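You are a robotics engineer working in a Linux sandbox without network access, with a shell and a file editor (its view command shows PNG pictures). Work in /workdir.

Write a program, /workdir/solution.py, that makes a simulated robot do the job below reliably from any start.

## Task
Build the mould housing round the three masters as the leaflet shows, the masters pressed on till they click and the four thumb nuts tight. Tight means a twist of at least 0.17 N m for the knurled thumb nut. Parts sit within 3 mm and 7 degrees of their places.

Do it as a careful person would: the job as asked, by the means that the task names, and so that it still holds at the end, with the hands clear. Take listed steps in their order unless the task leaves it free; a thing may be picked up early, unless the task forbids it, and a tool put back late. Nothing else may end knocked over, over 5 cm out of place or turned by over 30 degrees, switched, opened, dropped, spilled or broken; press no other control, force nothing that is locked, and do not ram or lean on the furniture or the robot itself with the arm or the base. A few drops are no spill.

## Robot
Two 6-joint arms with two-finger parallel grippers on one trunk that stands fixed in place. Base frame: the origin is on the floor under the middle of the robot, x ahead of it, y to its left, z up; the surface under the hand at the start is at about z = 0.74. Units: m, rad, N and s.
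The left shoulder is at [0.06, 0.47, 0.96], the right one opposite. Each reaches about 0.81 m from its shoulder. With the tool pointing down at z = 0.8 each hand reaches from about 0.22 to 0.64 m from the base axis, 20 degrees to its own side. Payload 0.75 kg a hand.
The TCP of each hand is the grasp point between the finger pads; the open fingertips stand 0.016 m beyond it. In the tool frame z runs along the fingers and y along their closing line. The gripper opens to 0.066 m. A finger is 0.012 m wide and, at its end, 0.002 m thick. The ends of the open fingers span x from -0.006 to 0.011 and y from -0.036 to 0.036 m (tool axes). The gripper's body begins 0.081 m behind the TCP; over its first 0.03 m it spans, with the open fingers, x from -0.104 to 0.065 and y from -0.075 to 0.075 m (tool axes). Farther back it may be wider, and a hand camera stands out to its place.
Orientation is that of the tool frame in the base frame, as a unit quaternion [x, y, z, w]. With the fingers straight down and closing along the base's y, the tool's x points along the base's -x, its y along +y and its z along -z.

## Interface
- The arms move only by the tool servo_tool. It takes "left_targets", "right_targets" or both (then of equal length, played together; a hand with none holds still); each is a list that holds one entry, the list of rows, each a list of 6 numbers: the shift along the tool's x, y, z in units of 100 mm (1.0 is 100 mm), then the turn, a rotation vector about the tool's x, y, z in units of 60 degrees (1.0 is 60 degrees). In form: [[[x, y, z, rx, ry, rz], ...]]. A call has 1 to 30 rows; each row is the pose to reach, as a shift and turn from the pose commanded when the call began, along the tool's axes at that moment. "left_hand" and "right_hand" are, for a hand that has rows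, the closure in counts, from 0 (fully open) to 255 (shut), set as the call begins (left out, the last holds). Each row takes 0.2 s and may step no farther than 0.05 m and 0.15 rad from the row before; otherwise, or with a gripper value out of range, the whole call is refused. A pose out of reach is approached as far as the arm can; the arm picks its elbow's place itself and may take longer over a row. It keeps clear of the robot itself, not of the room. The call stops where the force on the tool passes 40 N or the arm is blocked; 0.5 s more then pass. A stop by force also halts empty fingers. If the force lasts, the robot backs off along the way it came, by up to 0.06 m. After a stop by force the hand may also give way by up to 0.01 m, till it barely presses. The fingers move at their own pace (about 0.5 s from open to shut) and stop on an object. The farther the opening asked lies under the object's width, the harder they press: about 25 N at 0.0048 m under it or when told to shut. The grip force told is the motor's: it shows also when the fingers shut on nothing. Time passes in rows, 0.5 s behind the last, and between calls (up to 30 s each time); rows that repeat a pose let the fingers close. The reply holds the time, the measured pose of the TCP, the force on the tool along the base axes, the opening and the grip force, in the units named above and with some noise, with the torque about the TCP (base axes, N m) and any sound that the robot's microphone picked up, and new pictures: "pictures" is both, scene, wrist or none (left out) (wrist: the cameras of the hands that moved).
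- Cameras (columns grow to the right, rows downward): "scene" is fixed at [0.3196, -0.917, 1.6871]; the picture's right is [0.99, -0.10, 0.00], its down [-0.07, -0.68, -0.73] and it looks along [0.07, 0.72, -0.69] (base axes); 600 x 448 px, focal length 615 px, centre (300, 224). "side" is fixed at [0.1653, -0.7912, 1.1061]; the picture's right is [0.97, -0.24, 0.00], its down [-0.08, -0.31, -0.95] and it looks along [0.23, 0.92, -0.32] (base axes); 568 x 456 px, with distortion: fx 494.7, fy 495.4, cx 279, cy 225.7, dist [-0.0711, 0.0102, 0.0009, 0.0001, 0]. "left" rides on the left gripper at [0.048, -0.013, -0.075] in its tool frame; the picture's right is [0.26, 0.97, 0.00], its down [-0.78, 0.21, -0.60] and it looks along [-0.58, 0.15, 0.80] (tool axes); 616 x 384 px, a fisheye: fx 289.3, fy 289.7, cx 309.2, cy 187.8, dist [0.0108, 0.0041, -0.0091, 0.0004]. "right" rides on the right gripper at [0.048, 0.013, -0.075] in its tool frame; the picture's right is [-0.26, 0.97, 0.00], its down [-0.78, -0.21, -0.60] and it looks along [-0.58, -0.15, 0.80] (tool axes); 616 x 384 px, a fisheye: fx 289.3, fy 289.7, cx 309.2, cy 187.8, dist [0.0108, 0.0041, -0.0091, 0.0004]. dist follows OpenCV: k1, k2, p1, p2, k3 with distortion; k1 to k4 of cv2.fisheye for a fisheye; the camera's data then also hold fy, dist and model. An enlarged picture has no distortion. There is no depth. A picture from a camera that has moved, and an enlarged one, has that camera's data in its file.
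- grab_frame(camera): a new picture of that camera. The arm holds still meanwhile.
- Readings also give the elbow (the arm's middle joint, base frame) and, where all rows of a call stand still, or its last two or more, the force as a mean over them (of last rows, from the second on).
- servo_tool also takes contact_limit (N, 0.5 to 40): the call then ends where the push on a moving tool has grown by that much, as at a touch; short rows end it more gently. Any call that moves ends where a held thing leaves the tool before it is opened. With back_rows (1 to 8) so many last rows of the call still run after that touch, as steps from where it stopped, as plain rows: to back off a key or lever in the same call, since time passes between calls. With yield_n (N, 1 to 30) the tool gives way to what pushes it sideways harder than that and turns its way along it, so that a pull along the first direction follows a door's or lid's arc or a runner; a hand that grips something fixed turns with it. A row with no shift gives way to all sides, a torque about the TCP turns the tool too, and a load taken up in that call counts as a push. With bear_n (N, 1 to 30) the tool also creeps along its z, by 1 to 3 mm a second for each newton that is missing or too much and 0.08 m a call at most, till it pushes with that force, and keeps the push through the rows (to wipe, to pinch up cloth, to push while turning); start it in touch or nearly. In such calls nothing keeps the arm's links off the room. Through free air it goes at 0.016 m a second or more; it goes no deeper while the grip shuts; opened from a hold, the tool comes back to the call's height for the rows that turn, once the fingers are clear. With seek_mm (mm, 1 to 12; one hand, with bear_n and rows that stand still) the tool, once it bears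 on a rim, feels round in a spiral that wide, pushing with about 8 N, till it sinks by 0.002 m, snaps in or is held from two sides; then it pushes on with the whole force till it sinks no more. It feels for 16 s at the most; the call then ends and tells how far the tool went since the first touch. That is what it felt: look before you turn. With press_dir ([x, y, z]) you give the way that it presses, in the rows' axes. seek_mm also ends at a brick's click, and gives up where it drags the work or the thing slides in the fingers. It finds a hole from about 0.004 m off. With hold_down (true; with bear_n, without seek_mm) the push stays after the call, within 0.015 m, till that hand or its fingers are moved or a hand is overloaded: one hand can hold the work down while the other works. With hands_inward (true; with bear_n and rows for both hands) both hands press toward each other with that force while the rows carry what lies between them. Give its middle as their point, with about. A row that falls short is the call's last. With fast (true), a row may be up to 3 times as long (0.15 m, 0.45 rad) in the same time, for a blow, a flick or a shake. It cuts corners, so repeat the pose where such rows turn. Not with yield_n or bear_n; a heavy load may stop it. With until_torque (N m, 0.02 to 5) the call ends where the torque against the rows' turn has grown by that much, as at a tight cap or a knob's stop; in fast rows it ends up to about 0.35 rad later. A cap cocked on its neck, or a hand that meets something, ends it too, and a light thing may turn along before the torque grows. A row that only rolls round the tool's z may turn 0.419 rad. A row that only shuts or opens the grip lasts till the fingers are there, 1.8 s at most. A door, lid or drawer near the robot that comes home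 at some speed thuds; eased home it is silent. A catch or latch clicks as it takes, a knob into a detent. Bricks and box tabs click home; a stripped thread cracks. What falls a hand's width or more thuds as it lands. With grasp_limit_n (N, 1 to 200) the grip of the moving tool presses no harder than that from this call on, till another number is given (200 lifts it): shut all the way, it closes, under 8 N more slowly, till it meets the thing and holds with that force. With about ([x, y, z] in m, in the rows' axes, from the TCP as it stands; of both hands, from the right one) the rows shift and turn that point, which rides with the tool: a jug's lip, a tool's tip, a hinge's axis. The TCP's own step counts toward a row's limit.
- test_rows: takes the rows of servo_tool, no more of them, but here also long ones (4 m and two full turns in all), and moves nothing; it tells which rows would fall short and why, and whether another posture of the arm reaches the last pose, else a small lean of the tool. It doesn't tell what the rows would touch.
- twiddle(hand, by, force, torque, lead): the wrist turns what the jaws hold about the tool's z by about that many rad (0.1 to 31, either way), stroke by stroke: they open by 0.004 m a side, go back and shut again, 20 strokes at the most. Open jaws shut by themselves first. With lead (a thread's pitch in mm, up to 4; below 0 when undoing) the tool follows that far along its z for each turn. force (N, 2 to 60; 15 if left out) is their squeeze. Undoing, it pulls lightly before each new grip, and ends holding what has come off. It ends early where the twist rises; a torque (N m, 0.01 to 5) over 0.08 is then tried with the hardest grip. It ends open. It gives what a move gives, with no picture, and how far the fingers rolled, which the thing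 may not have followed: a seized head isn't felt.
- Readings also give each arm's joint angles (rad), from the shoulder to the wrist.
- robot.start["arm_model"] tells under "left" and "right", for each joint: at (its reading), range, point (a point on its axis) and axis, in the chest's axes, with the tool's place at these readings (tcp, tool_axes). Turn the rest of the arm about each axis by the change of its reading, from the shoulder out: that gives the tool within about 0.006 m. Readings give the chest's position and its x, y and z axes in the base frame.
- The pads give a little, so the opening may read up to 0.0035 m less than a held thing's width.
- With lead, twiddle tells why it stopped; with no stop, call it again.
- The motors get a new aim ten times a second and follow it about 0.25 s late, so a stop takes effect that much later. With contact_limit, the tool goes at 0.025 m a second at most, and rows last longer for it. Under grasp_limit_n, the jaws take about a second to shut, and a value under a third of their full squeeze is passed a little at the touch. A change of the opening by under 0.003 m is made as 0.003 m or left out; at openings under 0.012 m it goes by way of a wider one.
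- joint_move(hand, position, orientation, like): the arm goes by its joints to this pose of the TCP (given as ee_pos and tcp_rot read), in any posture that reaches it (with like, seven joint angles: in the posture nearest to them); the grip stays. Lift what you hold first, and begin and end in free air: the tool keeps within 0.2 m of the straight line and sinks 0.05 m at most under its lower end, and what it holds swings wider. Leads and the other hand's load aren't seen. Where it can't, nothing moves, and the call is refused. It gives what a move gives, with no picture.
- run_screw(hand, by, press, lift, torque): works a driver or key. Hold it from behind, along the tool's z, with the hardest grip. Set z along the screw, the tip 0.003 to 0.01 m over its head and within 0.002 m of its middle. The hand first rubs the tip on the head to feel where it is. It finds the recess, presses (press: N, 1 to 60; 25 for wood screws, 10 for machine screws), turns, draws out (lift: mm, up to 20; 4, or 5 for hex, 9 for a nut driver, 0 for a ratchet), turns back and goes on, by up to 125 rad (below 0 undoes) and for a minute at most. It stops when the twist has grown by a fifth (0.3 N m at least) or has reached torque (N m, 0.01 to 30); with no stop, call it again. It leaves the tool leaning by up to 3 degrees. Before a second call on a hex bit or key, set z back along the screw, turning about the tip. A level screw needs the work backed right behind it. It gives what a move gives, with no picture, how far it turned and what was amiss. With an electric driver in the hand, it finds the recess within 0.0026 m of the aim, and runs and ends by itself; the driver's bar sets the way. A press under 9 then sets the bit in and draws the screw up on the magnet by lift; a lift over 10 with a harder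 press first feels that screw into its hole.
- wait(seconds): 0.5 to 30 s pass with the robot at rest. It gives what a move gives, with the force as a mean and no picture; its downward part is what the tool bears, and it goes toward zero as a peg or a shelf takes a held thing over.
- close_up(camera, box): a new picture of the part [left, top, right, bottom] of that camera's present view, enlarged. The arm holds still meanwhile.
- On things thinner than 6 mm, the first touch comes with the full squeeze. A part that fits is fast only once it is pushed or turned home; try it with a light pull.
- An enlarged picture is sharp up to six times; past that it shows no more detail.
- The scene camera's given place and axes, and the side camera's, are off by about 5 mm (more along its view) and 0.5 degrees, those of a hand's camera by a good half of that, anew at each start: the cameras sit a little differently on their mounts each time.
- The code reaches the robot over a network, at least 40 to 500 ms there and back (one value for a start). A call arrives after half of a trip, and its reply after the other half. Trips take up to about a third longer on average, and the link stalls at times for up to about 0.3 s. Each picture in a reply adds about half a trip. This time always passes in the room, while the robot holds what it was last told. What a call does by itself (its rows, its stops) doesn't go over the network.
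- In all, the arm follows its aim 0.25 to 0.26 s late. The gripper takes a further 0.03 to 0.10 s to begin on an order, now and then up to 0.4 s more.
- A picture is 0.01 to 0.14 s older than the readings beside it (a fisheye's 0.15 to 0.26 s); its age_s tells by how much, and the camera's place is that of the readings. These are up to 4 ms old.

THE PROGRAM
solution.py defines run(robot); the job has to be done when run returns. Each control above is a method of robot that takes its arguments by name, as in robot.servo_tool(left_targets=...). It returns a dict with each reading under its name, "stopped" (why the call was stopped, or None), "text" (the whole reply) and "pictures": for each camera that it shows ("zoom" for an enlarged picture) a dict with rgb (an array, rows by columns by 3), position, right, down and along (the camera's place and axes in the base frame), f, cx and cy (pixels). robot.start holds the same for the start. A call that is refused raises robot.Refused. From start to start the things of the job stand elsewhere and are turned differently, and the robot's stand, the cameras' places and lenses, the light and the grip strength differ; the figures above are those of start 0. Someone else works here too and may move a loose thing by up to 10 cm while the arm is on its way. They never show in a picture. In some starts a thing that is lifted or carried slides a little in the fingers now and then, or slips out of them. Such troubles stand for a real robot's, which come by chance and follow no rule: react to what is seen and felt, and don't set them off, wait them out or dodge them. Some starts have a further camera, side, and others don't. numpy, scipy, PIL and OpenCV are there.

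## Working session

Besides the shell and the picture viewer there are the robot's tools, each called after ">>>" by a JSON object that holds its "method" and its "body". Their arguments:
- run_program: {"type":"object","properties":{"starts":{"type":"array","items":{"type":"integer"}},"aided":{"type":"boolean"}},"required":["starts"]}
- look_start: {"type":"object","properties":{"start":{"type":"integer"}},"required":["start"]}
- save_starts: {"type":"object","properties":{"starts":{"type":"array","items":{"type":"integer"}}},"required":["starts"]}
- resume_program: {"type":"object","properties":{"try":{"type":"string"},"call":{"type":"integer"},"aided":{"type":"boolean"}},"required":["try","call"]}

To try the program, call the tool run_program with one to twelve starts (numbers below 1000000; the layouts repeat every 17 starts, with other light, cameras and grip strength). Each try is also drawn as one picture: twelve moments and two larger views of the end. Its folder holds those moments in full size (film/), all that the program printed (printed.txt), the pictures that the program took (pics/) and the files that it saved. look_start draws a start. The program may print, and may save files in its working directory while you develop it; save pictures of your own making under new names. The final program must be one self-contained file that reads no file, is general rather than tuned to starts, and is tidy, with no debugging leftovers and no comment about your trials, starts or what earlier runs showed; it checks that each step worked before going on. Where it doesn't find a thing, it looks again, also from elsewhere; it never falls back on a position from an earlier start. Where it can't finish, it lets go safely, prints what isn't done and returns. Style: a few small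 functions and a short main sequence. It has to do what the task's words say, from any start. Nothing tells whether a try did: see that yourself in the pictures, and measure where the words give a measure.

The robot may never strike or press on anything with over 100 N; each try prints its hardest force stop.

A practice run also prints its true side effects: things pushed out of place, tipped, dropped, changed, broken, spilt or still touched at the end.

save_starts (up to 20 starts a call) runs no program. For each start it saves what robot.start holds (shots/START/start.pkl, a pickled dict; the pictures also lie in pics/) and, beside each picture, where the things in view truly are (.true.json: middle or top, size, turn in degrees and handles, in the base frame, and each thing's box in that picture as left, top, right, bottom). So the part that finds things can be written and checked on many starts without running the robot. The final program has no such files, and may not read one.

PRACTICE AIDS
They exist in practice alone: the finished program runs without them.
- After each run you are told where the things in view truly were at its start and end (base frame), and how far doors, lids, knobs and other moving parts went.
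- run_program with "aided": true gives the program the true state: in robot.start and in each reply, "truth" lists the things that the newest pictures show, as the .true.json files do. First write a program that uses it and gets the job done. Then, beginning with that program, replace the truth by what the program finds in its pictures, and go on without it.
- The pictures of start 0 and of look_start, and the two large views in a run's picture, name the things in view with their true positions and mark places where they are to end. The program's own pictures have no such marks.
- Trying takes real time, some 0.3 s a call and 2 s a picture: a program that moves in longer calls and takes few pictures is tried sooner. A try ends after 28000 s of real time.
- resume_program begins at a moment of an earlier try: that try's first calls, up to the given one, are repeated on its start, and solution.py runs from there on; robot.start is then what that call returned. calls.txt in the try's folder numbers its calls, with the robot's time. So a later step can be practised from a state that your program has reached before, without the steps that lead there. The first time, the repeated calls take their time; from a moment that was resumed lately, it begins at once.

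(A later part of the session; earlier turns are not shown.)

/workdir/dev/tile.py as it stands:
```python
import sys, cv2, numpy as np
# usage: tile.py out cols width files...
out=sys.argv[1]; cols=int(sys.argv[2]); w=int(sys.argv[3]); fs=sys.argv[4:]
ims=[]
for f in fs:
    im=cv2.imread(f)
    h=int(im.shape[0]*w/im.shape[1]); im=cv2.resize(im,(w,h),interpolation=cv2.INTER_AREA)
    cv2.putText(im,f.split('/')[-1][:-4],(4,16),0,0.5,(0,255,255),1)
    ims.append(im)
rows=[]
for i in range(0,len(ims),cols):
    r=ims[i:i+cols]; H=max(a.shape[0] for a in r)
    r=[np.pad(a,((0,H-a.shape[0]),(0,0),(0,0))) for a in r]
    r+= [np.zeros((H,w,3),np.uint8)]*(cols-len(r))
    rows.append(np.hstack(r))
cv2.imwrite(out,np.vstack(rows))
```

```bash
cd /workdir; for s in 82; do grep -n "STOP\|TROUBLE" runs/033_start$s/log.txt | cut -c1-400; done; cat runs/033_start82/printed.txt | tail -5
```

```text
180:[909 1243]    STOP servo_tool stopped in row 3 (left hand): the force on the tool passed its limit at 147 N (the readings are from after the stop); the commanded pose is now the measured one ['stops so far: 1, the hardest at 147 N', 'stopped in row 3 (left hand): the force on the tool passed its limit at 147 N (the readings are from after the stop); the commanded pose is now the measured one']
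181:[909 1243] TROUBLE move:1962 < regrip:1967 < stroke:1987 < turn:1997 < tighten:2009 < screw_down:2034 < fill:2152 < persist:2194 the right arm was stopped at the nut
220:[1092 1588] TROUBLE look:1947 < regrip:1969 < stroke:1987 < turn:1997 < tighten:2009 < screw_down:2034 < fill:2152 < persist:2194 the nut is not seen on its stud
Mishap: the right arm was stopped at the nut
Mishap: the nut is not seen on its stud
DONE
calls 1547 time 2364 cpu 110
```

```bash
cd /workdir && sed -n 160,200p runs/033_start82/log.txt | cut -c1-220; awk -F'[][]' '$2>=868 && $2<=912' runs/033_start82/steps.txt | cut -c1-160; sed -n 905,913p runs/033_start82/calls.txt | cut -c1-400
```

```text
[816 1068]  plan nut [-175.  -60.   -5.    0.   -2.]  cost 2.0 left angle 30 w 25 cpu 64
[818 1072]    72 nut  fit [-173.8  -60.2   -4.9    0.6   -1.2] sup 0.72 88 change [ 1.7 -0.3  0.6  0.2 -0.5  0.5]
[832 1086]    73 nut held fit [-174.8  -60.4   30.4    0.4 -121.4] sup 0.68 64 change [ 1.1  0.1 -0.5 -0.4 -0.7  0. ]
[832 1086]    seat left lean 29 [ 45.  -75.   62.1]
[834 1090]    74 nut held fit [ 42.8 -76.8  82.9   0.8 -45.1] sup 0.77 64 change [ 0.2  0.1 -0.3  0.4  0.6  0. ]
[835 1090]    75 byframe [  0.8   0.2  47.8   0.3 180. ] sup 0.62 96
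[835 1090]    76 plate [ 0.5 -0.   0.   0.   0.1] sup 0.69 85
[844 1100]     gate h 2.6 stray 0.42 load 1.2 w 23.7
[852 1107]     end h -0.1 stray 0.80 load 0.4 w 22.4
[859 1114]    77 byframe [  1.3   0.2  47.8   0.3 179.9] sup 0.69 53
[859 1114]    78 plate [ 1.   0.2  0.   0.  -0. ] sup 0.00 0
[860 1114]    79 nut  fit [ 45.4 -74.5  62.9   0.1 -44.9] sup 0.70 88 change [-0.7 -0.3  0.8 -0.  -0.1  0.1]
[867 1134]     hold h 3.9 stray 2.08 load 16.9 w 0.0
[868 1134]    80 byframe [  1.7  -0.8  47.8   0.3 180. ] sup 0.75 125
[868 1134]    81 plate [ 1.5 -0.8  0.   0.   0. ] sup 0.00 0
[869 1134]    82 nut  fit [ 45.3 -76.3  62.7   0.3  -0.1] sup 0.71 88 change [-0.6 -0.8 -0.1 -0.2  0.2 -0. ]
[875 1142]    83 nut  fit [ 45.8 -75.6  62.5   0.2  -0.1] sup 0.71 104 change [ 0.4  0.7 -0.2  0.  -0.2 -0. ]
[884 1172]    84 nut  fit [ 45.9 -74.8  61.3   0.2  -0.1] sup 0.74 106 change [ 0.2  0.7 -0.4  0.  -0.1 -0. ]
[895 1204]    85 nut  fit [ 47.1 -74.4  60.8   0.2  -0.1] sup 0.72 106 change [ 1.2  0.4  0.3  0.1 -0.1  0. ]
[907 1238]    86 nut  fit [ 47.1 -74.4  59.9   0.3  -0.1] sup 0.70 104 change [-0.1 -0.  -0.1  0.  -0.  -0. ]
[909 1243]    STOP servo_tool stopped in row 3 (left hand): the force on the tool passed its limit at 147 N (the readings are from after the stop); the commanded pose is now the measured one ['stops so far: 1, the hardes
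[909 1243] TROUBLE move:1962 < regrip:1967 < stroke:1987 < turn:1997 < tighten:2009 < screw_down:2034 < fill:2152 < persist:2194 the right arm was stopped at the nut
[948 1318]    87 byframe [   1.2    0.8   47.8    0.3 -179.9] sup 0.68 1280
[948 1318]    88 plate [ 0.2  0.5 -0.   0.   0.4] sup 0.69 1337
[948 1318] STOCK 12 views; missing [] cpu 75
[948 1318]    nut [-105, -379, -16, 0, 120]; nut [-96, -315, -6, 0, 0]; nut [47, -75, 58, 3, 0]; nut [130, -169, -17, 0, -4]
[953 1338]     hold h 3.3 stray 1.84 load 15.5 w 0.0
[954 1338]    89 byframe [   1.9   -0.    47.8    0.3 -179.5] sup 0.80 115
[954 1338]    90 plate [ 0.9 -0.8 -0.   0.   0.4] sup 0.79 17
[955 1338]    91 nut  fit [ 46.1 -75.4  59.9   0.2  -0.1] sup 0.69 92 change [-1.6  0.7  1.6 -0.2  0.1  0. ]
[960 1344]    92 nut  fit [ 46.2 -75.1  59.8   0.2  -0.1] sup 0.71 105 change [ 0.1  0.3 -0.1  0.  -0.1 -0. ]
[969 1375]    93 nut  fit [ 46.8 -74.7  59.2   0.2  -0.1] sup 0.69 105 change [ 0.6  0.4  0.2  0.1 -0.1 -0. ]
[978 1405]    94 nut  fit [ 47.9 -74.   58.3   0.3  -0.1] sup 0.68 104 change [ 1.1  0.7 -0.2  0.1 -0.1 -0. ]
[995 1442]    TIGHT idle 0.110: -7 2 -8 0 -8 14 16 11 16 15 9 22 13 28 turned 2168 right span 88 lean 42
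[998 1445]    95 nut  fit [ 47.3 -74.4  57.7   0.2  -0.1] sup 0.74 88 change [-0.6 -0.3  0.1 -0.1  0.5  0. ]
[1000 1449] === slot 13 nut
[1000 1449]  plan nut [-105. -379.  -16.    0.  120.]  cost 5.3 right angle 15 w 25 cpu 82
[1003 1462]    96 nut  fit [-107.9 -377.2  -15.6    0.4  120. ] sup 0.75 87 change [ 2.6  1.3  0.9  0.4 -0.2 -0.4]
[1014 1473]    97 nut held fit [-108.7 -379.7   16.4    0.6  -75.1] sup 0.83 60 change [ 1.2 -0.2 -1.6  0.1  0.3 -0. ]
[1014 1473]    rest right lean 15 [326.8  25.6 757.4]
[1017 1480]    98 nut held fit [-145.   -67.6   13.3    0.2   59.6] sup 0.78 60 change [-0.3  0.1  0.3  0.2 -0.2  0. ]
[871] r dz -4.0 h 8.5 miss [-1.   0.8] rot [-0.1 -0.1  0.2] load 1.4 w 37.8
[872] r dz -4.0 h 4.9 miss [-0.7  0.8] rot [-0.  -0.2  0. ] load 1.9 w 37.8
[873] r dz -4.0 h 0.3 miss [-1.   0.4] rot [ 0.  -0.1  0.1] load 3.3 w 37.8
[875]     regrip h 1.7 stray 1.91 load 1.1 w 37.8
[876]    turn 88 at 88 [-1.3  1.   1.7  0.5  0.2 -0.2] Mv 0.11 w 22.1 ff 32 F [ -7.4 -12.6   2.9] hold 18
[877]     regrip h 0.6 stray 1.11 load 1.7 w 38.1
[878]    turn 175 at 88 [-0.6  0.8  0.8  0.4  0.4  0.1] Mv 0.16 w 22.1 ff 32 F [ -6.7 -10.1   0.3] hold 18
[879]     regrip h 0.0 stray 1.44 load 1.3 w 38.1
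[880]    turn 262 at 88 [-0.5  1.2  0.6  0.4  0.2  0.2] Mv 0.19 w 22.1 ff 32 F [ -6.3 -10.1   0.2] hold 18
[881]     regrip h 0.1 stray 1.65 load 1.6 w 38.1
[882]    turn 350 at 88 [-0.6  1.   0.5  0.5  0.2  0. ] Mv 0.10 w 22.1 ff 32 F [ -6. -10.   1.] hold 20
[884]     regrip h -0.5 stray 2.90 load 1.9 w 38.1
[885] r dz 0.0 h -0.3 miss [ 1.7 -2.7] rot [-0.1  0.1 -0.1] load 0.7 w 38.1
[886] r dz 0.0 h 0.6 miss [ 2.  -1.1] rot [ 0.5  0.1 -0.2] load 1.2 w 38.1
[887]    turn 438 at 88 [-0.1  0.4  1.3  0.4  0.4  0.1] Mv 0.11 w 22.1 ff 32 F [ -6.2 -12.    1.6] hold 20
[888]     regrip h -0.3 stray 1.28 load 1.2 w 38.1
[889]    turn 525 at 88 [-0.7  0.5  0.1  0.4  0.4  0.1] Mv 0.12 w 22.1 ff 31 F [ -7.3 -11.5   1.7] hold 20
[890]     regrip h -0.1 stray 1.56 load 1.4 w 38.1
[891]    turn 613 at 88 [-0.8  0.7 -0.   0.2  0.4 -0.1] Mv 0.17 w 22.1 ff 32 F [ -8.5 -12.8   2.6] hold 20
[892]     regrip h 0.2 stray 0.75 load 2.2 w 38.1
[893]    turn 700 at 88 [-0.2  0.5  0.5  0.4  0.4  0.1] Mv 0.13 w 22.1 ff 32 F [ -6.1 -11.3   0.6] hold 21
[895]     regrip h -0.7 stray 1.85 load 1.7 w 38.1
[896]    turn 788 at 88 [-0.5  0.2 -0.3  0.4  0.3  0.3] Mv 0.17 w 22.1 ff 32 F [ -5.7 -11.6   1.3] hold 20
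[897]     regrip h -0.1 stray 1.33 load 1.5 w 38.1
[898]    turn 875 at 88 [-0.7  0.1  0.5  0.5  0.1 -0. ] Mv 0.14 w 22.1 ff 32 F [ -5.8 -10.6   0.5] hold 20
[899]     regrip h 0.0 stray 2.79 load 1.1 w 38.1
[900] r dz 0.0 h 0.8 miss [ 0.6 -0.8] rot [ 0.4 -0.1  0.1] load 1.5 w 38.1
[901]    turn 962 at 88 [-0.3  0.2  1.3  0.4  0.1  0.2] Mv 0.13 w 22.1 ff 32 F [ -6.3 -11.1   2.2] hold 20
[902]     regrip h -0.8 stray 2.51 load 1.5 w 38.1
[903] r dz 0.0 h -0.8 miss [ 1.7 -1.8] rot [-0.1 -0.  -0.3] load 1.8 w 38.1
[904] r dz 0.0 h 0.5 miss [ 0.4 -0.7] rot [ 0.4 -0.   0.3] load 2.0 w 38.1
[905]    turn 1050 at 88 [0.2 0.3 1.2 0.4 0.4 0. ] Mv 0.13 w 22.1 ff 31 F [ -6.5 -10.6   1.1] hold 20
[907]     regrip h -0.3 stray 1.87 load 1.2 w 38.1
[908]    turn 1137 at 88 [ 0.5  0.1 -0.   0.5  0.1  0. ] Mv 0.21 w 22.1 ff 32 F [-3.9 -9.1 -0.7] hold 20
905 1233.6 s servo_tool
906 1237.5 s servo_tool
907 1237.7 s close_up
908 1241.6 s servo_tool
909 1242.8 s servo_tool
910 1243.9 s servo_tool
911 1246.2 s servo_tool
912 1247.2 s servo_tool
913 1249.5 s servo_tool
```

```bash
cd /workdir && grep -h "STOP" runs/033_start*/log.txt | cut -c1-200 | head -40; for s in 69 70 72 74 76 77 82 84; do echo "## $s"; grep -h "hold h\|TIGHT" runs/033_start$s/log.txt | cut -c1-200; done
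```

```text
[1312 1713]    STOP servo_tool stopped in row 17 (right hand): the held thing left the tool; the commanded pose is now the measured one ['stopped in row 17 (right hand): the held thing left the tool; 
[504 700]    STOP servo_tool stopped in row 1 (right hand): the held thing left the tool; the commanded pose is now the measured one ['stopped in row 1 (right hand): the held thing left the tool; the 
[1360 2205]    STOP servo_tool stopped in row 1 (left hand): the force on the tool passed its limit at 40 N (the readings are from after the stop); the commanded pose is now the measured one ['stops s
[485 627]    STOP servo_tool stopped in row 6 (left hand): the held thing left the tool; the commanded pose is now the measured one ['stopped in row 6 (left hand): the held thing left the tool; the co
[702 906]    STOP servo_tool stopped in row 6 (right hand): the held thing left the tool; the commanded pose is now the measured one ['stopped in row 6 (right hand): the held thing left the tool; the 
[1049 1403]    STOP servo_tool stopped in row 1 (right hand): the force on the tool passed its limit at 40 N (the readings are from after the stop); the commanded pose is now the measured one ['stops 
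[1455 2107]    STOP servo_tool stopped in row 4 (right hand): the held thing left the tool; the commanded pose is now the measured one ['stops so far: 1, the hardest at 40 N', 'stopped in row 4 (right
[1572 2317]    STOP servo_tool stopped in row 5 (left hand): the held thing left the tool; the commanded pose is now the measured one ['stops so far: 1, the hardest at 40 N', 'stopped in row 5 (left h
[909 1243]    STOP servo_tool stopped in row 3 (left hand): the force on the tool passed its limit at 147 N (the readings are from after the stop); the commanded pose is now the measured one ['stops s
[1307 1490]    STOP servo_tool stopped in row 1 (left hand): the force on the tool passed its limit at 43 N (the readings are from after the stop); the commanded pose is now the measured one ['stops s
## 69
[855 1202]     hold h 5.0 stray 4.11 load 15.1 w 0.0
[928 1405]    TIGHT idle 0.140: -2 -11 -2 -10 -7 0 -3 -5 12 12 9 0 -13 9 -2 12 4 11 14 24 23 31 turned 2350 right span 117 lean 35
[989 1493]     hold h 5.8 stray 4.37 load 15.4 w 0.0
[1058 1622]    TIGHT idle 0.125: -1 -1 2 2 2 -1 1 -4 2 1 8 4 14 16 14 18 24 20 22 30 turned 2451 left span 167 lean 0
[1119 1709]     hold h 4.7 stray 3.74 load 16.4 w 0.0
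[1180 1826]    TIGHT idle 0.095: -2 -1 4 -4 2 1 11 6 16 22 20 5 -4 14 22 26 turned 2220 right span 167 lean 0
[1246 1933]     hold h 4.7 stray 1.98 load 14.4 w 0.0
[1297 2039]    TIGHT idle 0.140: -3 0 6 -3 -1 -5 2 1 0 14 19 21 26 turned 2291 left span 167 lean 0
## 70
[916 1058]     hold h 3.0 stray 2.75 load 14.9 w 0.0
[1085 1366]    TIGHT idle 0.110: 2 15 18 16 16 10 15 -2 2 14 16 16 21 11 13 17 8 20 3 -6 17 24 turned 2120 right span 40 lean 48
[1145 1439]     hold h 4.5 stray 2.11 load 15.9 w 0.0
[1202 1536]    TIGHT idle 0.120: 1 3 0 -1 -4 2 6 -2 9 23 16 23 31 turned 2291 left span 167 lean 0
[1263 1603]     hold h 0.2 stray 0.73 load 15.7 w 0.0
[1341 1805]    TIGHT idle 0.110: -6 1 -9 -1 -13 7 5 29 17 -7 18 17 26 turned 2205 right span 80 lean 42
[1479 2005]     hold h 4.3 stray 1.92 load 16.1 w 0.0
[1529 2095]    TIGHT idle 0.130: 3 -4 -3 -3 -5 0 1 0 0 15 21 31 turned 2282 left span 167 lean 0
## 72
[894 1115]     hold h 3.4 stray 2.03 load 15.5 w 0.0
[974 1333]    TIGHT idle 0.130: -10 -2 2 -10 -5 3 -9 -2 3 -13 6 11 12 13 18 11 10 11 12 27 29 turned 2301 right span 92 lean 42
[1025 1411]     hold h 3.7 stray 2.99 load 16.9 w 0.0
[1084 1516]    TIGHT idle 0.110: 2 -2 0 -6 1 0 -1 1 10 10 10 10 11 21 19 8 31 turned 2293 left span 167 lean 0
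[1142 1591]     hold h 3.3 stray 3.05 load 14.4 w 0.0
[1198 1727]    TIGHT idle 0.120: -4 -1 0 -2 -4 6 13 18 13 20 21 22 27 turned 2175 right span 130 lean 25
[1250 1806]     hold h 3.4 stray 4.09 load 16.1 w 0.0
[1308 1910]    TIGHT idle 0.110: 3 6 -2 1 -3 0 2 1 6 21 22 30 turned 2282 left span 167 lean 0
## 74
[1077 1474]     hold h 5.5 stray 2.85 load 16.8 w 0.0
[1142 1632]    TIGHT idle 0.110: 0 -5 0 0 -1 2 -2 -3 3 15 11 17 22 24 18 33 turned 2235 right span 112 lean 25
[1213 1730]     hold h 5.2 stray 5.37 load 15.9 w 0.0
[1277 1850]    TIGHT idle 0.110: -1 1 0 -3 1 1 1 3 0 -1 -1 7 11 15 16 18 19 19 24 27 turned 2451 left span 167 lean 0
[1330 1929]     hold h 5.3 stray 4.13 load 16.3 w 0.0
[1380 2031]    TIGHT idle 0.090: 1 3 2 3 4 -1 4 -3 27 25 turned 2230 right span 167 lean 0
[1451 2130]     hold h 4.2 stray 3.68 load 15.1 w 0.0
[1507 2239]    TIGHT idle 0.110: 0 -6 2 -2 -6 3 4 2 1 18 29 18 9 -4 29 turned 2309 left span 167 lean 0
## 76
[962 1412]     hold h 5.3 stray 4.54 load 16.4 w 0.0
[1025 1599]    TIGHT idle 0.120: 0 -1 2 -2 -4 0 -2 -1 7 8 17 16 34 32 turned 2250 right span 112 lean 35
[1076 1681]     hold h 5.2 stray 2.66 load 16.4 w 0.0
[1135 1799]    TIGHT idle 0.100: 2 2 -2 -2 4 0 7 15 -16 1 14 13 21 22 17 24 turned 2250 left span 167 lean 0
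[1193 1883]     hold h 5.0 stray 2.43 load 17.0 w 0.0
[1253 2003]    TIGHT idle 0.105: 2 1 -2 -1 -1 0 1 10 10 10 8 22 22 24 18 -5 -3 30 turned 2268 right span 167 lean 0
[1403 2305]     hold h 5.3 stray 2.33 load 19.0 w 0.0
[1458 2422]    TIGHT idle 0.110: 2 3 -5 -4 2 0 -1 -4 -5 5 7 12 -4 22 28 turned 2372 left span 167 lean 0
## 77
[1091 1490]     hold h 3.0 stray 1.03 load 16.0 w 0.0
[1159 1673]    TIGHT idle 0.125: -2 -2 5 -2 -8 5 -2 -1 5 12 2 2 -2 15 16 26 30 turned 2256 right span 107 lean 35
[1238 1771]     hold h 5.1 stray 2.10 load 14.7 w 0.0
[1302 1880]    TIGHT idle 0.110: 2 -1 3 1 -1 1 4 9 2 8 11 10 11 18 14 19 24 24 23 29 turned 2286 left span 167 lean 0
[1366 1964]     hold h 3.8 stray 1.95 load 18.3 w 0.0
[1430 2072]    TIGHT idle 0.110: -1 1 3 1 1 -4 3 17 3 14 17 21 23 27 turned 2232 right span 167 lean 0
[1656 2449]     hold h 5.2 stray 1.99 load 15.7 w 0.0
[1710 2548]    TIGHT idle 0.110: 0 3 1 0 -3 -1 1 1 9 1 6 11 13 14 22 27 turned 2284 left span 167 lean 0
## 82
[867 1134]     hold h 3.9 stray 2.08 load 16.9 w 0.0
[953 1338]     hold h 3.3 stray 1.84 load 15.5 w 0.0
[995 1442]    TIGHT idle 0.110: -7 2 -8 0 -8 14 16 11 16 15 9 22 13 28 turned 2168 right span 88 lean 42
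[1079 1568]     hold h 5.5 stray 2.32 load 15.8 w 0.0
[1201 1770]     hold h 5.5 stray 1.95 load 14.5 w 0.0
[1258 1874]    TIGHT idle 0.130: 1 -2 3 4 -1 -1 3 10 11 16 13 16 18 13 1 -2 23 26 turned 2268 left span 167 lean 0
[1334 1968]     hold h 3.4 stray 1.75 load 14.2 w 0.0
[1392 2112]    TIGHT idle 0.110: -2 -4 -1 -6 -8 1 3 11 8 20 22 28 turned 2204 right span 122 lean 25
[1479 2235]     hold h 5.1 stray 1.99 load 15.2 w 0.0
[1536 2342]    TIGHT idle 0.130: -1 3 2 0 0 -2 2 -1 -8 13 11 20 17 -1 21 26 turned 2318 left span 167 lean 0
## 84
[1302 1487]     hold h 3.4 stray 0.97 load 15.5 w 0.0
[1351 1579]     hold h 3.8 stray 1.61 load 16.5 w 0.0
[1553 1893]    TIGHT idle 0.110: -3 18 11 -11 -17 19 12 -5 -12 20 12 -6 -10 32 turned 2058 right span 38 lean 48
[1616 1982]     hold h 4.2 stray 2.44 load 13.6 w 0.0
[1701 2155]    TIGHT idle 0.110: -6 -1 0 -2 0 0 -5 -3 0 -4 -4 4 -1 4 10 9 8 6 8 10 10 10 22 13 23 30 turned 2499 left span 100 lean 25
[1759 2232]     hold h 1.8 stray 1.66 load 16.7 w 0.0
[1835 2434]    TIGHT idle 0.135: -12 -8 -8 6 -6 4 4 21 24 24 16 24 26 turned 2226 right span 88 lean 42
[2352 3122]     hold h 4.7 stray 0.92 load 15.9 w 0.0
[2405 3214]    TIGHT idle 0.105: -3 5 -4 -1 -1 -1 -2 1 4 22 22 24 30 turned 2291 left span 167 lean 0
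```

```bash
cd /workdir && ls runs/033_start82/film | head -30; ls runs/033_start82/pics | wc -l; ls runs/033_start82/pics | tail -3; python3 dev/tile.py out/t.jpg 3 500 runs/033_start82/s08{0,3,5,6,7,9}.jpg; awk -F'[][]' '$2>=860 && $2<=870' runs/033_start82/steps.txt | cut -c1-160; echo; grep -n -B12 -A3 "STOP" runs/033_start84/log.txt | cut -c1-200; awk -F'[][]' '$2>=1296 && $2<=1310' runs/033_start84/steps.txt | cut -c1-160
```

```text
00_0s.png
01_59s.png
02_132s.png
03_227s.png
04_356s.png
05_543s.png
06_832s.png
07_1028s.png
08_1266s.png
09_1558s.png
10_2019s.png
11_2364s.png
440
996_left.png
998_left.json
998_left.png

246-[1259 1440]    103 nut held fit [ 38.5 -77.3  80.8   0.6 -45.3] sup 0.71 78 change [ 0.5  0.1 -0.3  0.2  0.1 -0. ]
247-[1260 1440]    104 byframe [ -3.6   1.2  48.1   0.1 179.5] sup 0.65 97
248-[1260 1440]    105 plate [-2.5  0.5 -0.   0.  -0.3] sup 0.68 71
249-[1271 1450]     gate h 1.3 stray 0.69 load 3.2 w 23.5
250-[1287 1463]     end h 1.5 stray 1.86 load -1.6 w 22.3
251-[1295 1470]    106 byframe [ -5.8   2.1  48.1   0.1 179. ] sup 0.64 71
252-[1295 1470]    107 plate [-5.   1.6 -0.   0.  -0.9] sup 0.00 0
253-[1296 1470]    108 nut  fit [ 38.4 -73.4  62.9   0.1 -46.3] sup 0.75 88 change [-0.7  0.3  0.8  0.  -0.1 -0.4]
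254-[1302 1487]     hold h 3.4 stray 0.97 load 15.5 w 0.0
255-[1303 1487]    109 byframe [ -5.    0.4  48.1   0.1 178.6] sup 0.66 107
256-[1303 1487]    110 plate [-4.2 -0.1 -0.   0.  -1.3] sup 0.00 0
257-[1304 1487]    111 nut  fit [ 37.9 -74.4  62.4   0.4  -0.7] sup 0.73 96 change [-0.9  1.  -0.5 -0.2  0.4  0. ]
258:[1307 1490]    STOP servo_tool stopped in row 1 (left hand): the force on the tool passed its limit at 43 N (the readings are from after the stop); the commanded pose is now the measured one ['sto
259-[1307 1490] TROUBLE command:1554 < step:1563 < step:2280 < sink:1591 < arrive:1954 < screw_down:2033 < fill:2152 < persist:2194 the right arm was stopped
260-[1345 1559]    112 byframe [ -5.1   0.4  48.1   0.1 179.2] sup 0.59 1369
261-[1345 1559]    113 plate [-6.   1.5 -0.   0.  -0.9] sup 0.66 1303
[1306] r dz -4.0 h 6.3 miss [-1.3  0.5] rot [-0.3 -0.1  0.2] load 2.3 w 38.0
```

View /workdir/out/t.jpg

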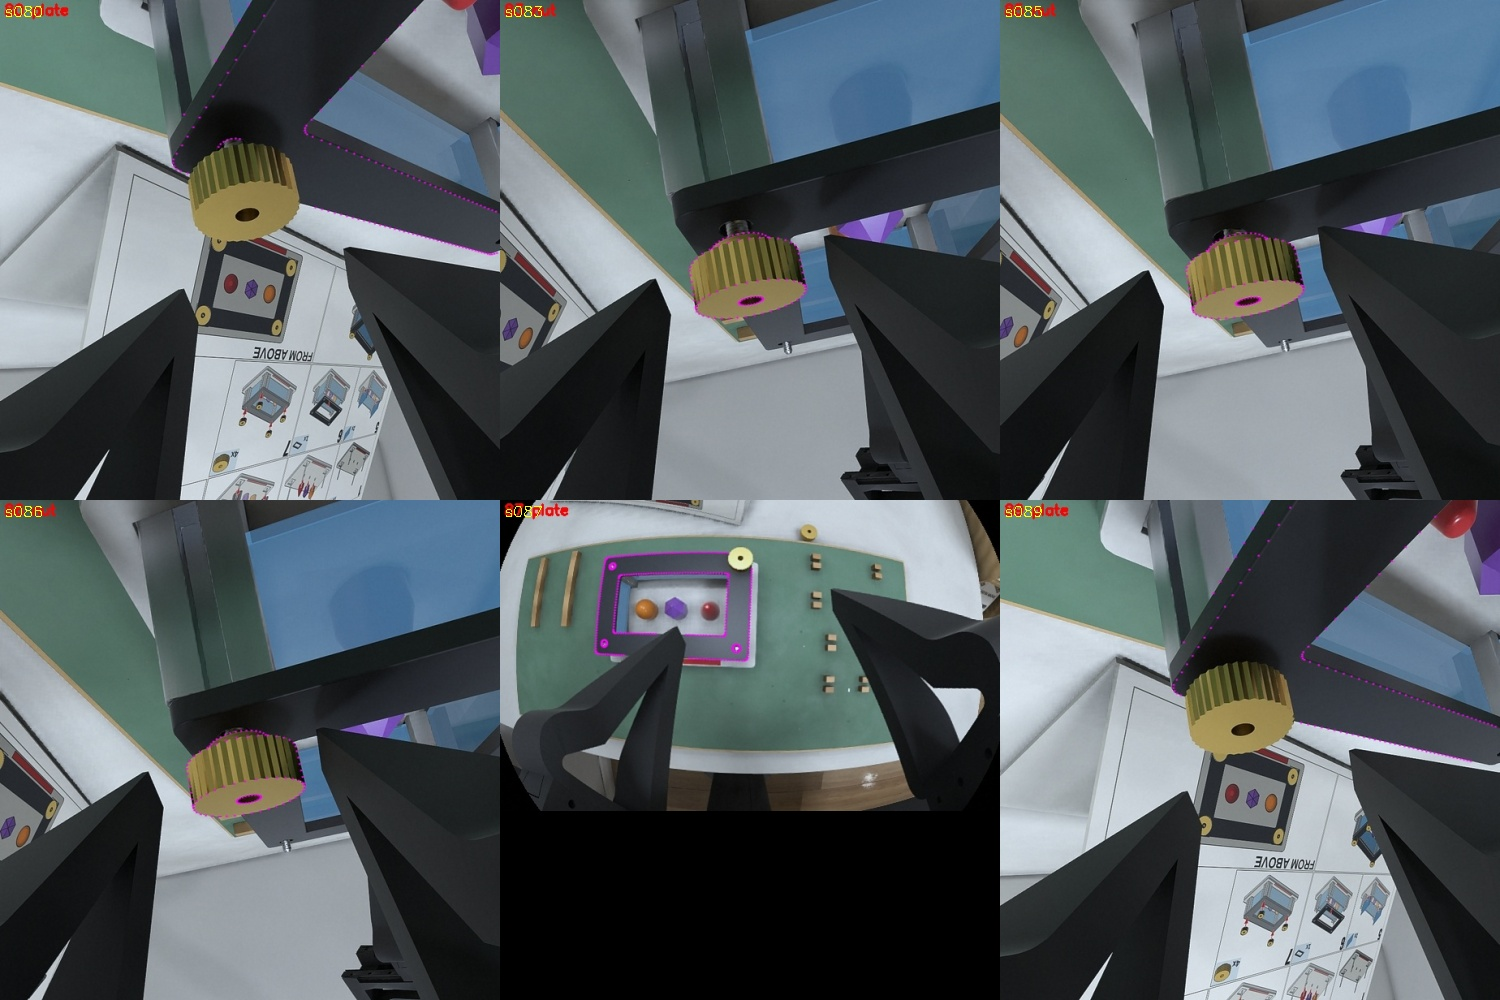

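```bash
cd /workdir && awk '/=== slot 8/,/=== slot 12/' runs/033_start75/log.txt | cut -c1-200; grep -n "TROUBLE" -B12 -A6 runs/033_start75/log.txt | cut -c1-220
```

```text
[601 691] === slot 8 long wall
[601 691]  plan long wall [  81. -225.   10.    0.    0.]  cost 1.9 right angle 15 w 4 cpu 43
[604 698]    50 long wall  fit [  80.5 -226.1   10.2    0.7   -0.1] sup 0.60 226 change [-0.2 -0.7  0.2  0.5 -0.5 -0.2]
[619 711]    51 long wall held fit [  81.3 -228.2   43.7    1.9  179.6] sup 0.69 108 change [ 0.  -0.  -0.1 -1.   0.6 -0.3]
[619 711]    seat right lean 14 [-44.6  -0.4  22. ]
[621 714]    52 long wall held fit [ -47.6    1.3   85.9    1.3 -179.3] sup 0.49 109 change [ 0.1 -0.   0.1  1.2 -0.2  0.1]
[622 714]    53 plate [-0.2  0.9 -0.   0.   0.2] sup 0.00 0
[627 719]     gate h 47.8 stray 0.49 load -1.2 w 2.9
[653 741]     end h 8.3 stray 0.96 load 3.8 w 2.9
[661 748]    54 long wall  fit [ -45.8    0.3   22.5    0.8 -178.1] sup 0.33 200 change [ 1.1 -0.   0.5 -0.   0.8  1.7]
[661 748] === slot 9 short wall
[661 748]  plan short wall [ -84. -226.   10.    0.    0.]  cost 5.5 right angle 15 w 4 cpu 49
[663 756]    55 short wall  fit [ -84.3 -225.6   10.9    0.3   -0.1] sup 0.66 185 change [-0.   0.4  0.9 -0.  -0.3 -0.1]
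[679 770]    56 short wall held fit [ -83.6 -226.2   46.2    0.8 -180. ] sup 0.68 112 change [-0.1  0.  -0.3  0.3  0.4 -0.1]
[679 770]    pass right lean 75 [340.   0. 930.]
[682 778]    57 short wall held fit [-125.8  -44.7  168.8   89.5  -91. ] sup 0.58 110 change [ 0.   0.3  0.2 -0.3 -0.5 -0. ]
[685 785]    58 short wall  fit [-127.1  -43.9  167.1   88.5  -90.8] sup 0.66 175 change [-1.3 -1.7 -0.8 -1.   0.2 -0. ]
[695 801]    59 short wall held fit [-127.   -45.1  167.    92.6   89. ] sup 0.67 72 change [-0.2 -0.7 -0.   1.   0.1 -0.4]
[695 801]    seat left lean 16 [ 0.4 74.6 22. ]
[698 807]    60 short wall held fit [ 0.3 75.3 84.4  1.4 89.7] sup 0.47 74 change [-0.2  0.3 -1.   1.6 -0.3 -0.2]
[699 807]    61 plate [-0.3  0.3 -0.   0.   0. ] sup 0.87 85
[709 816]     gate h 46.4 stray 0.16 load 1.5 w 2.9
[726 830]     end h -0.5 stray 2.49 load 8.6 w 2.9
[733 836]    62 short wall  fit [ 1.  74.1 21.9  0.3 90.4] sup 0.45 168 change [-0.8 -1.  -0.1  0.  -0.3  0.7]
[733 836] === slot 10 short wall
[733 836]  plan short wall [ -30. -226.   10.    0.   -0.]  cost 1.1 right angle 15 w 4 cpu 50
[737 847]    63 short wall  fit [ -29.3 -225.4   10.6    0.9    0. ] sup 0.63 166 change [ 0.3  0.8  0.6 -0.7 -0.5  0. ]
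[753 861]    64 short wall held fit [ -28.  -226.3   45.8    1.7  180. ] sup 0.67 79 change [-0.1 -0.2 -0.1  0.1  0.7  0. ]
[753 861]    seat right lean 15 [  0.6 -76.   22. ]
[756 871]    65 short wall held fit [  1.7 -75.7  85.6   0.8  89.8] sup 0.58 79 change [ 0.1  0.1 -0.5  0.6 -0.4  0.1]
[757 871]    66 plate [ 0.2  0.5 -0.   0.  -0. ] sup 0.94 53
[770 883]     gate h 43.1 stray 0.94 load 0.5 w 2.9
[786 896]     end h 0.0 stray 2.26 load 7.8 w 2.9
[794 903]    67 short wall  fit [  1.1 -74.6  21.8   0.3  89.4] sup 0.55 142 change [ 0.9 -0.4 -0.2  0.   0.3 -0.2]
[794 903] === slot 11 frame
[794 903]  plan frame [ 40. 230.   3.   0.   0.]  cost 1.6 left angle 0 w 24 cpu 51
[798 914]    68 frame  fit [ 40.  230.1   2.2   0.3  -0. ] sup 0.59 383 change [-0.   0.1 -0.8 -0.2  0.1 -0.1]
[810 925]    69 frame held fit [ 39.8 230.9  37.7   0.2 180. ] sup 0.67 356 change [-0.3  0.   0.9  0.   0.2 -0.1]
[810 925]    seat left lean 0 [ 0.  0. 48.]
[812 928]    70 frame held fit [ -3.   -3.2  79.6   0.5 179.6] sup 0.84 355 change [ 0.1 -0.   0.  -0.1 -0.1 -0. ]
[813 928]    71 plate [ 0.5  0.2 -0.   0.   0.1] sup 0.80 65
[827 940]     gate h 9.2 stray 0.44 load 0.1 w 23.3
[836 948]     end h 0.4 stray 1.21 load 0.1 w 23.3
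[842 953]    72 frame  fit [   1.2    0.1   48.2    0.3 -179.6] sup 0.79 385 change [-0.7  0.1  0.2 -0.1 -0.2  0.3]
[842 953] === slot 12 nut
195-[968 1200]  plan nut [-161.  159.   -6.    0.    1.]  cost 0.8 left angle 15 w 25 cpu 56
196-[971 1210]    92 nut  fit [-161.3  158.9   -5.1    0.4    1.9] sup 0.70 88 change [-0.5 -0.2  0.4 -0.3  0.3  0.7]
197-[983 1221]    93 nut held fit [-162.2  158.9   30.     0.5   62. ] sup 0.71 63 change [ 0.8  0.3 -0.3 -0.  -0.3 -0. ]
198-[983 1221]    seat left lean 15 [45.  75.  62.1]
199-[985 1226]    94 nut held fit [ 49.4  71.   82.3   0.4 -45.6] sup 0.77 63 change [ 0.3  0.  -0.4 -0.1  0.3  0. ]
200-[986 1226]    95 byframe [   4.1    1.5   48.1    0.3 -179.3] sup 0.60 117
201-[986 1226]    96 plate [ 2.7  2.1 -0.   0.   0.6] sup 0.68 109
202-[1002 1240]     gate h 3.7 stray 0.21 load -0.1 w 23.8
203-[1018 1254]     end h -0.5 stray 0.65 load 4.8 w 23.5
204-[1024 1259]    97 byframe [   5.3   -1.8   48.1    0.3 -178.8] sup 0.64 79
205-[1024 1259]    98 plate [ 6.3 -0.7 -0.   0.   0.7] sup 0.73 37
206-[1025 1259]    99 nut  fit [ 46.3  77.6  63.2   0.  -44. ] sup 0.68 88 change [-4.8 -0.8  1.1 -0.   0.   0.2]
207:[1025 1259] TROUBLE seat:2137 < fill:2145 < persist:2194 the nut is not seen in its place
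208-[1058 1319]    100 byframe [   4.9    1.1   48.1    0.3 -178.9] sup 0.63 1076
209-[1058 1319]    101 plate [ 3.8  1.4 -0.   0.   1.1] sup 0.69 939
210-[1058 1319] STOCK 12 views; missing [] cpu 64
211-[1058 1319]    nut [47, 77, 63, 1, -1]; nut [-123, -174, -5, 0, 146]; nut [28, -351, -13, 29, -117]
212-[1064 1338]     hold h 5.5 stray 3.55 load 15.0 w 0.0
213-[1065 1338]    102 byframe [   4.3    1.4   48.1    0.3 -179. ] sup 0.71 74
```

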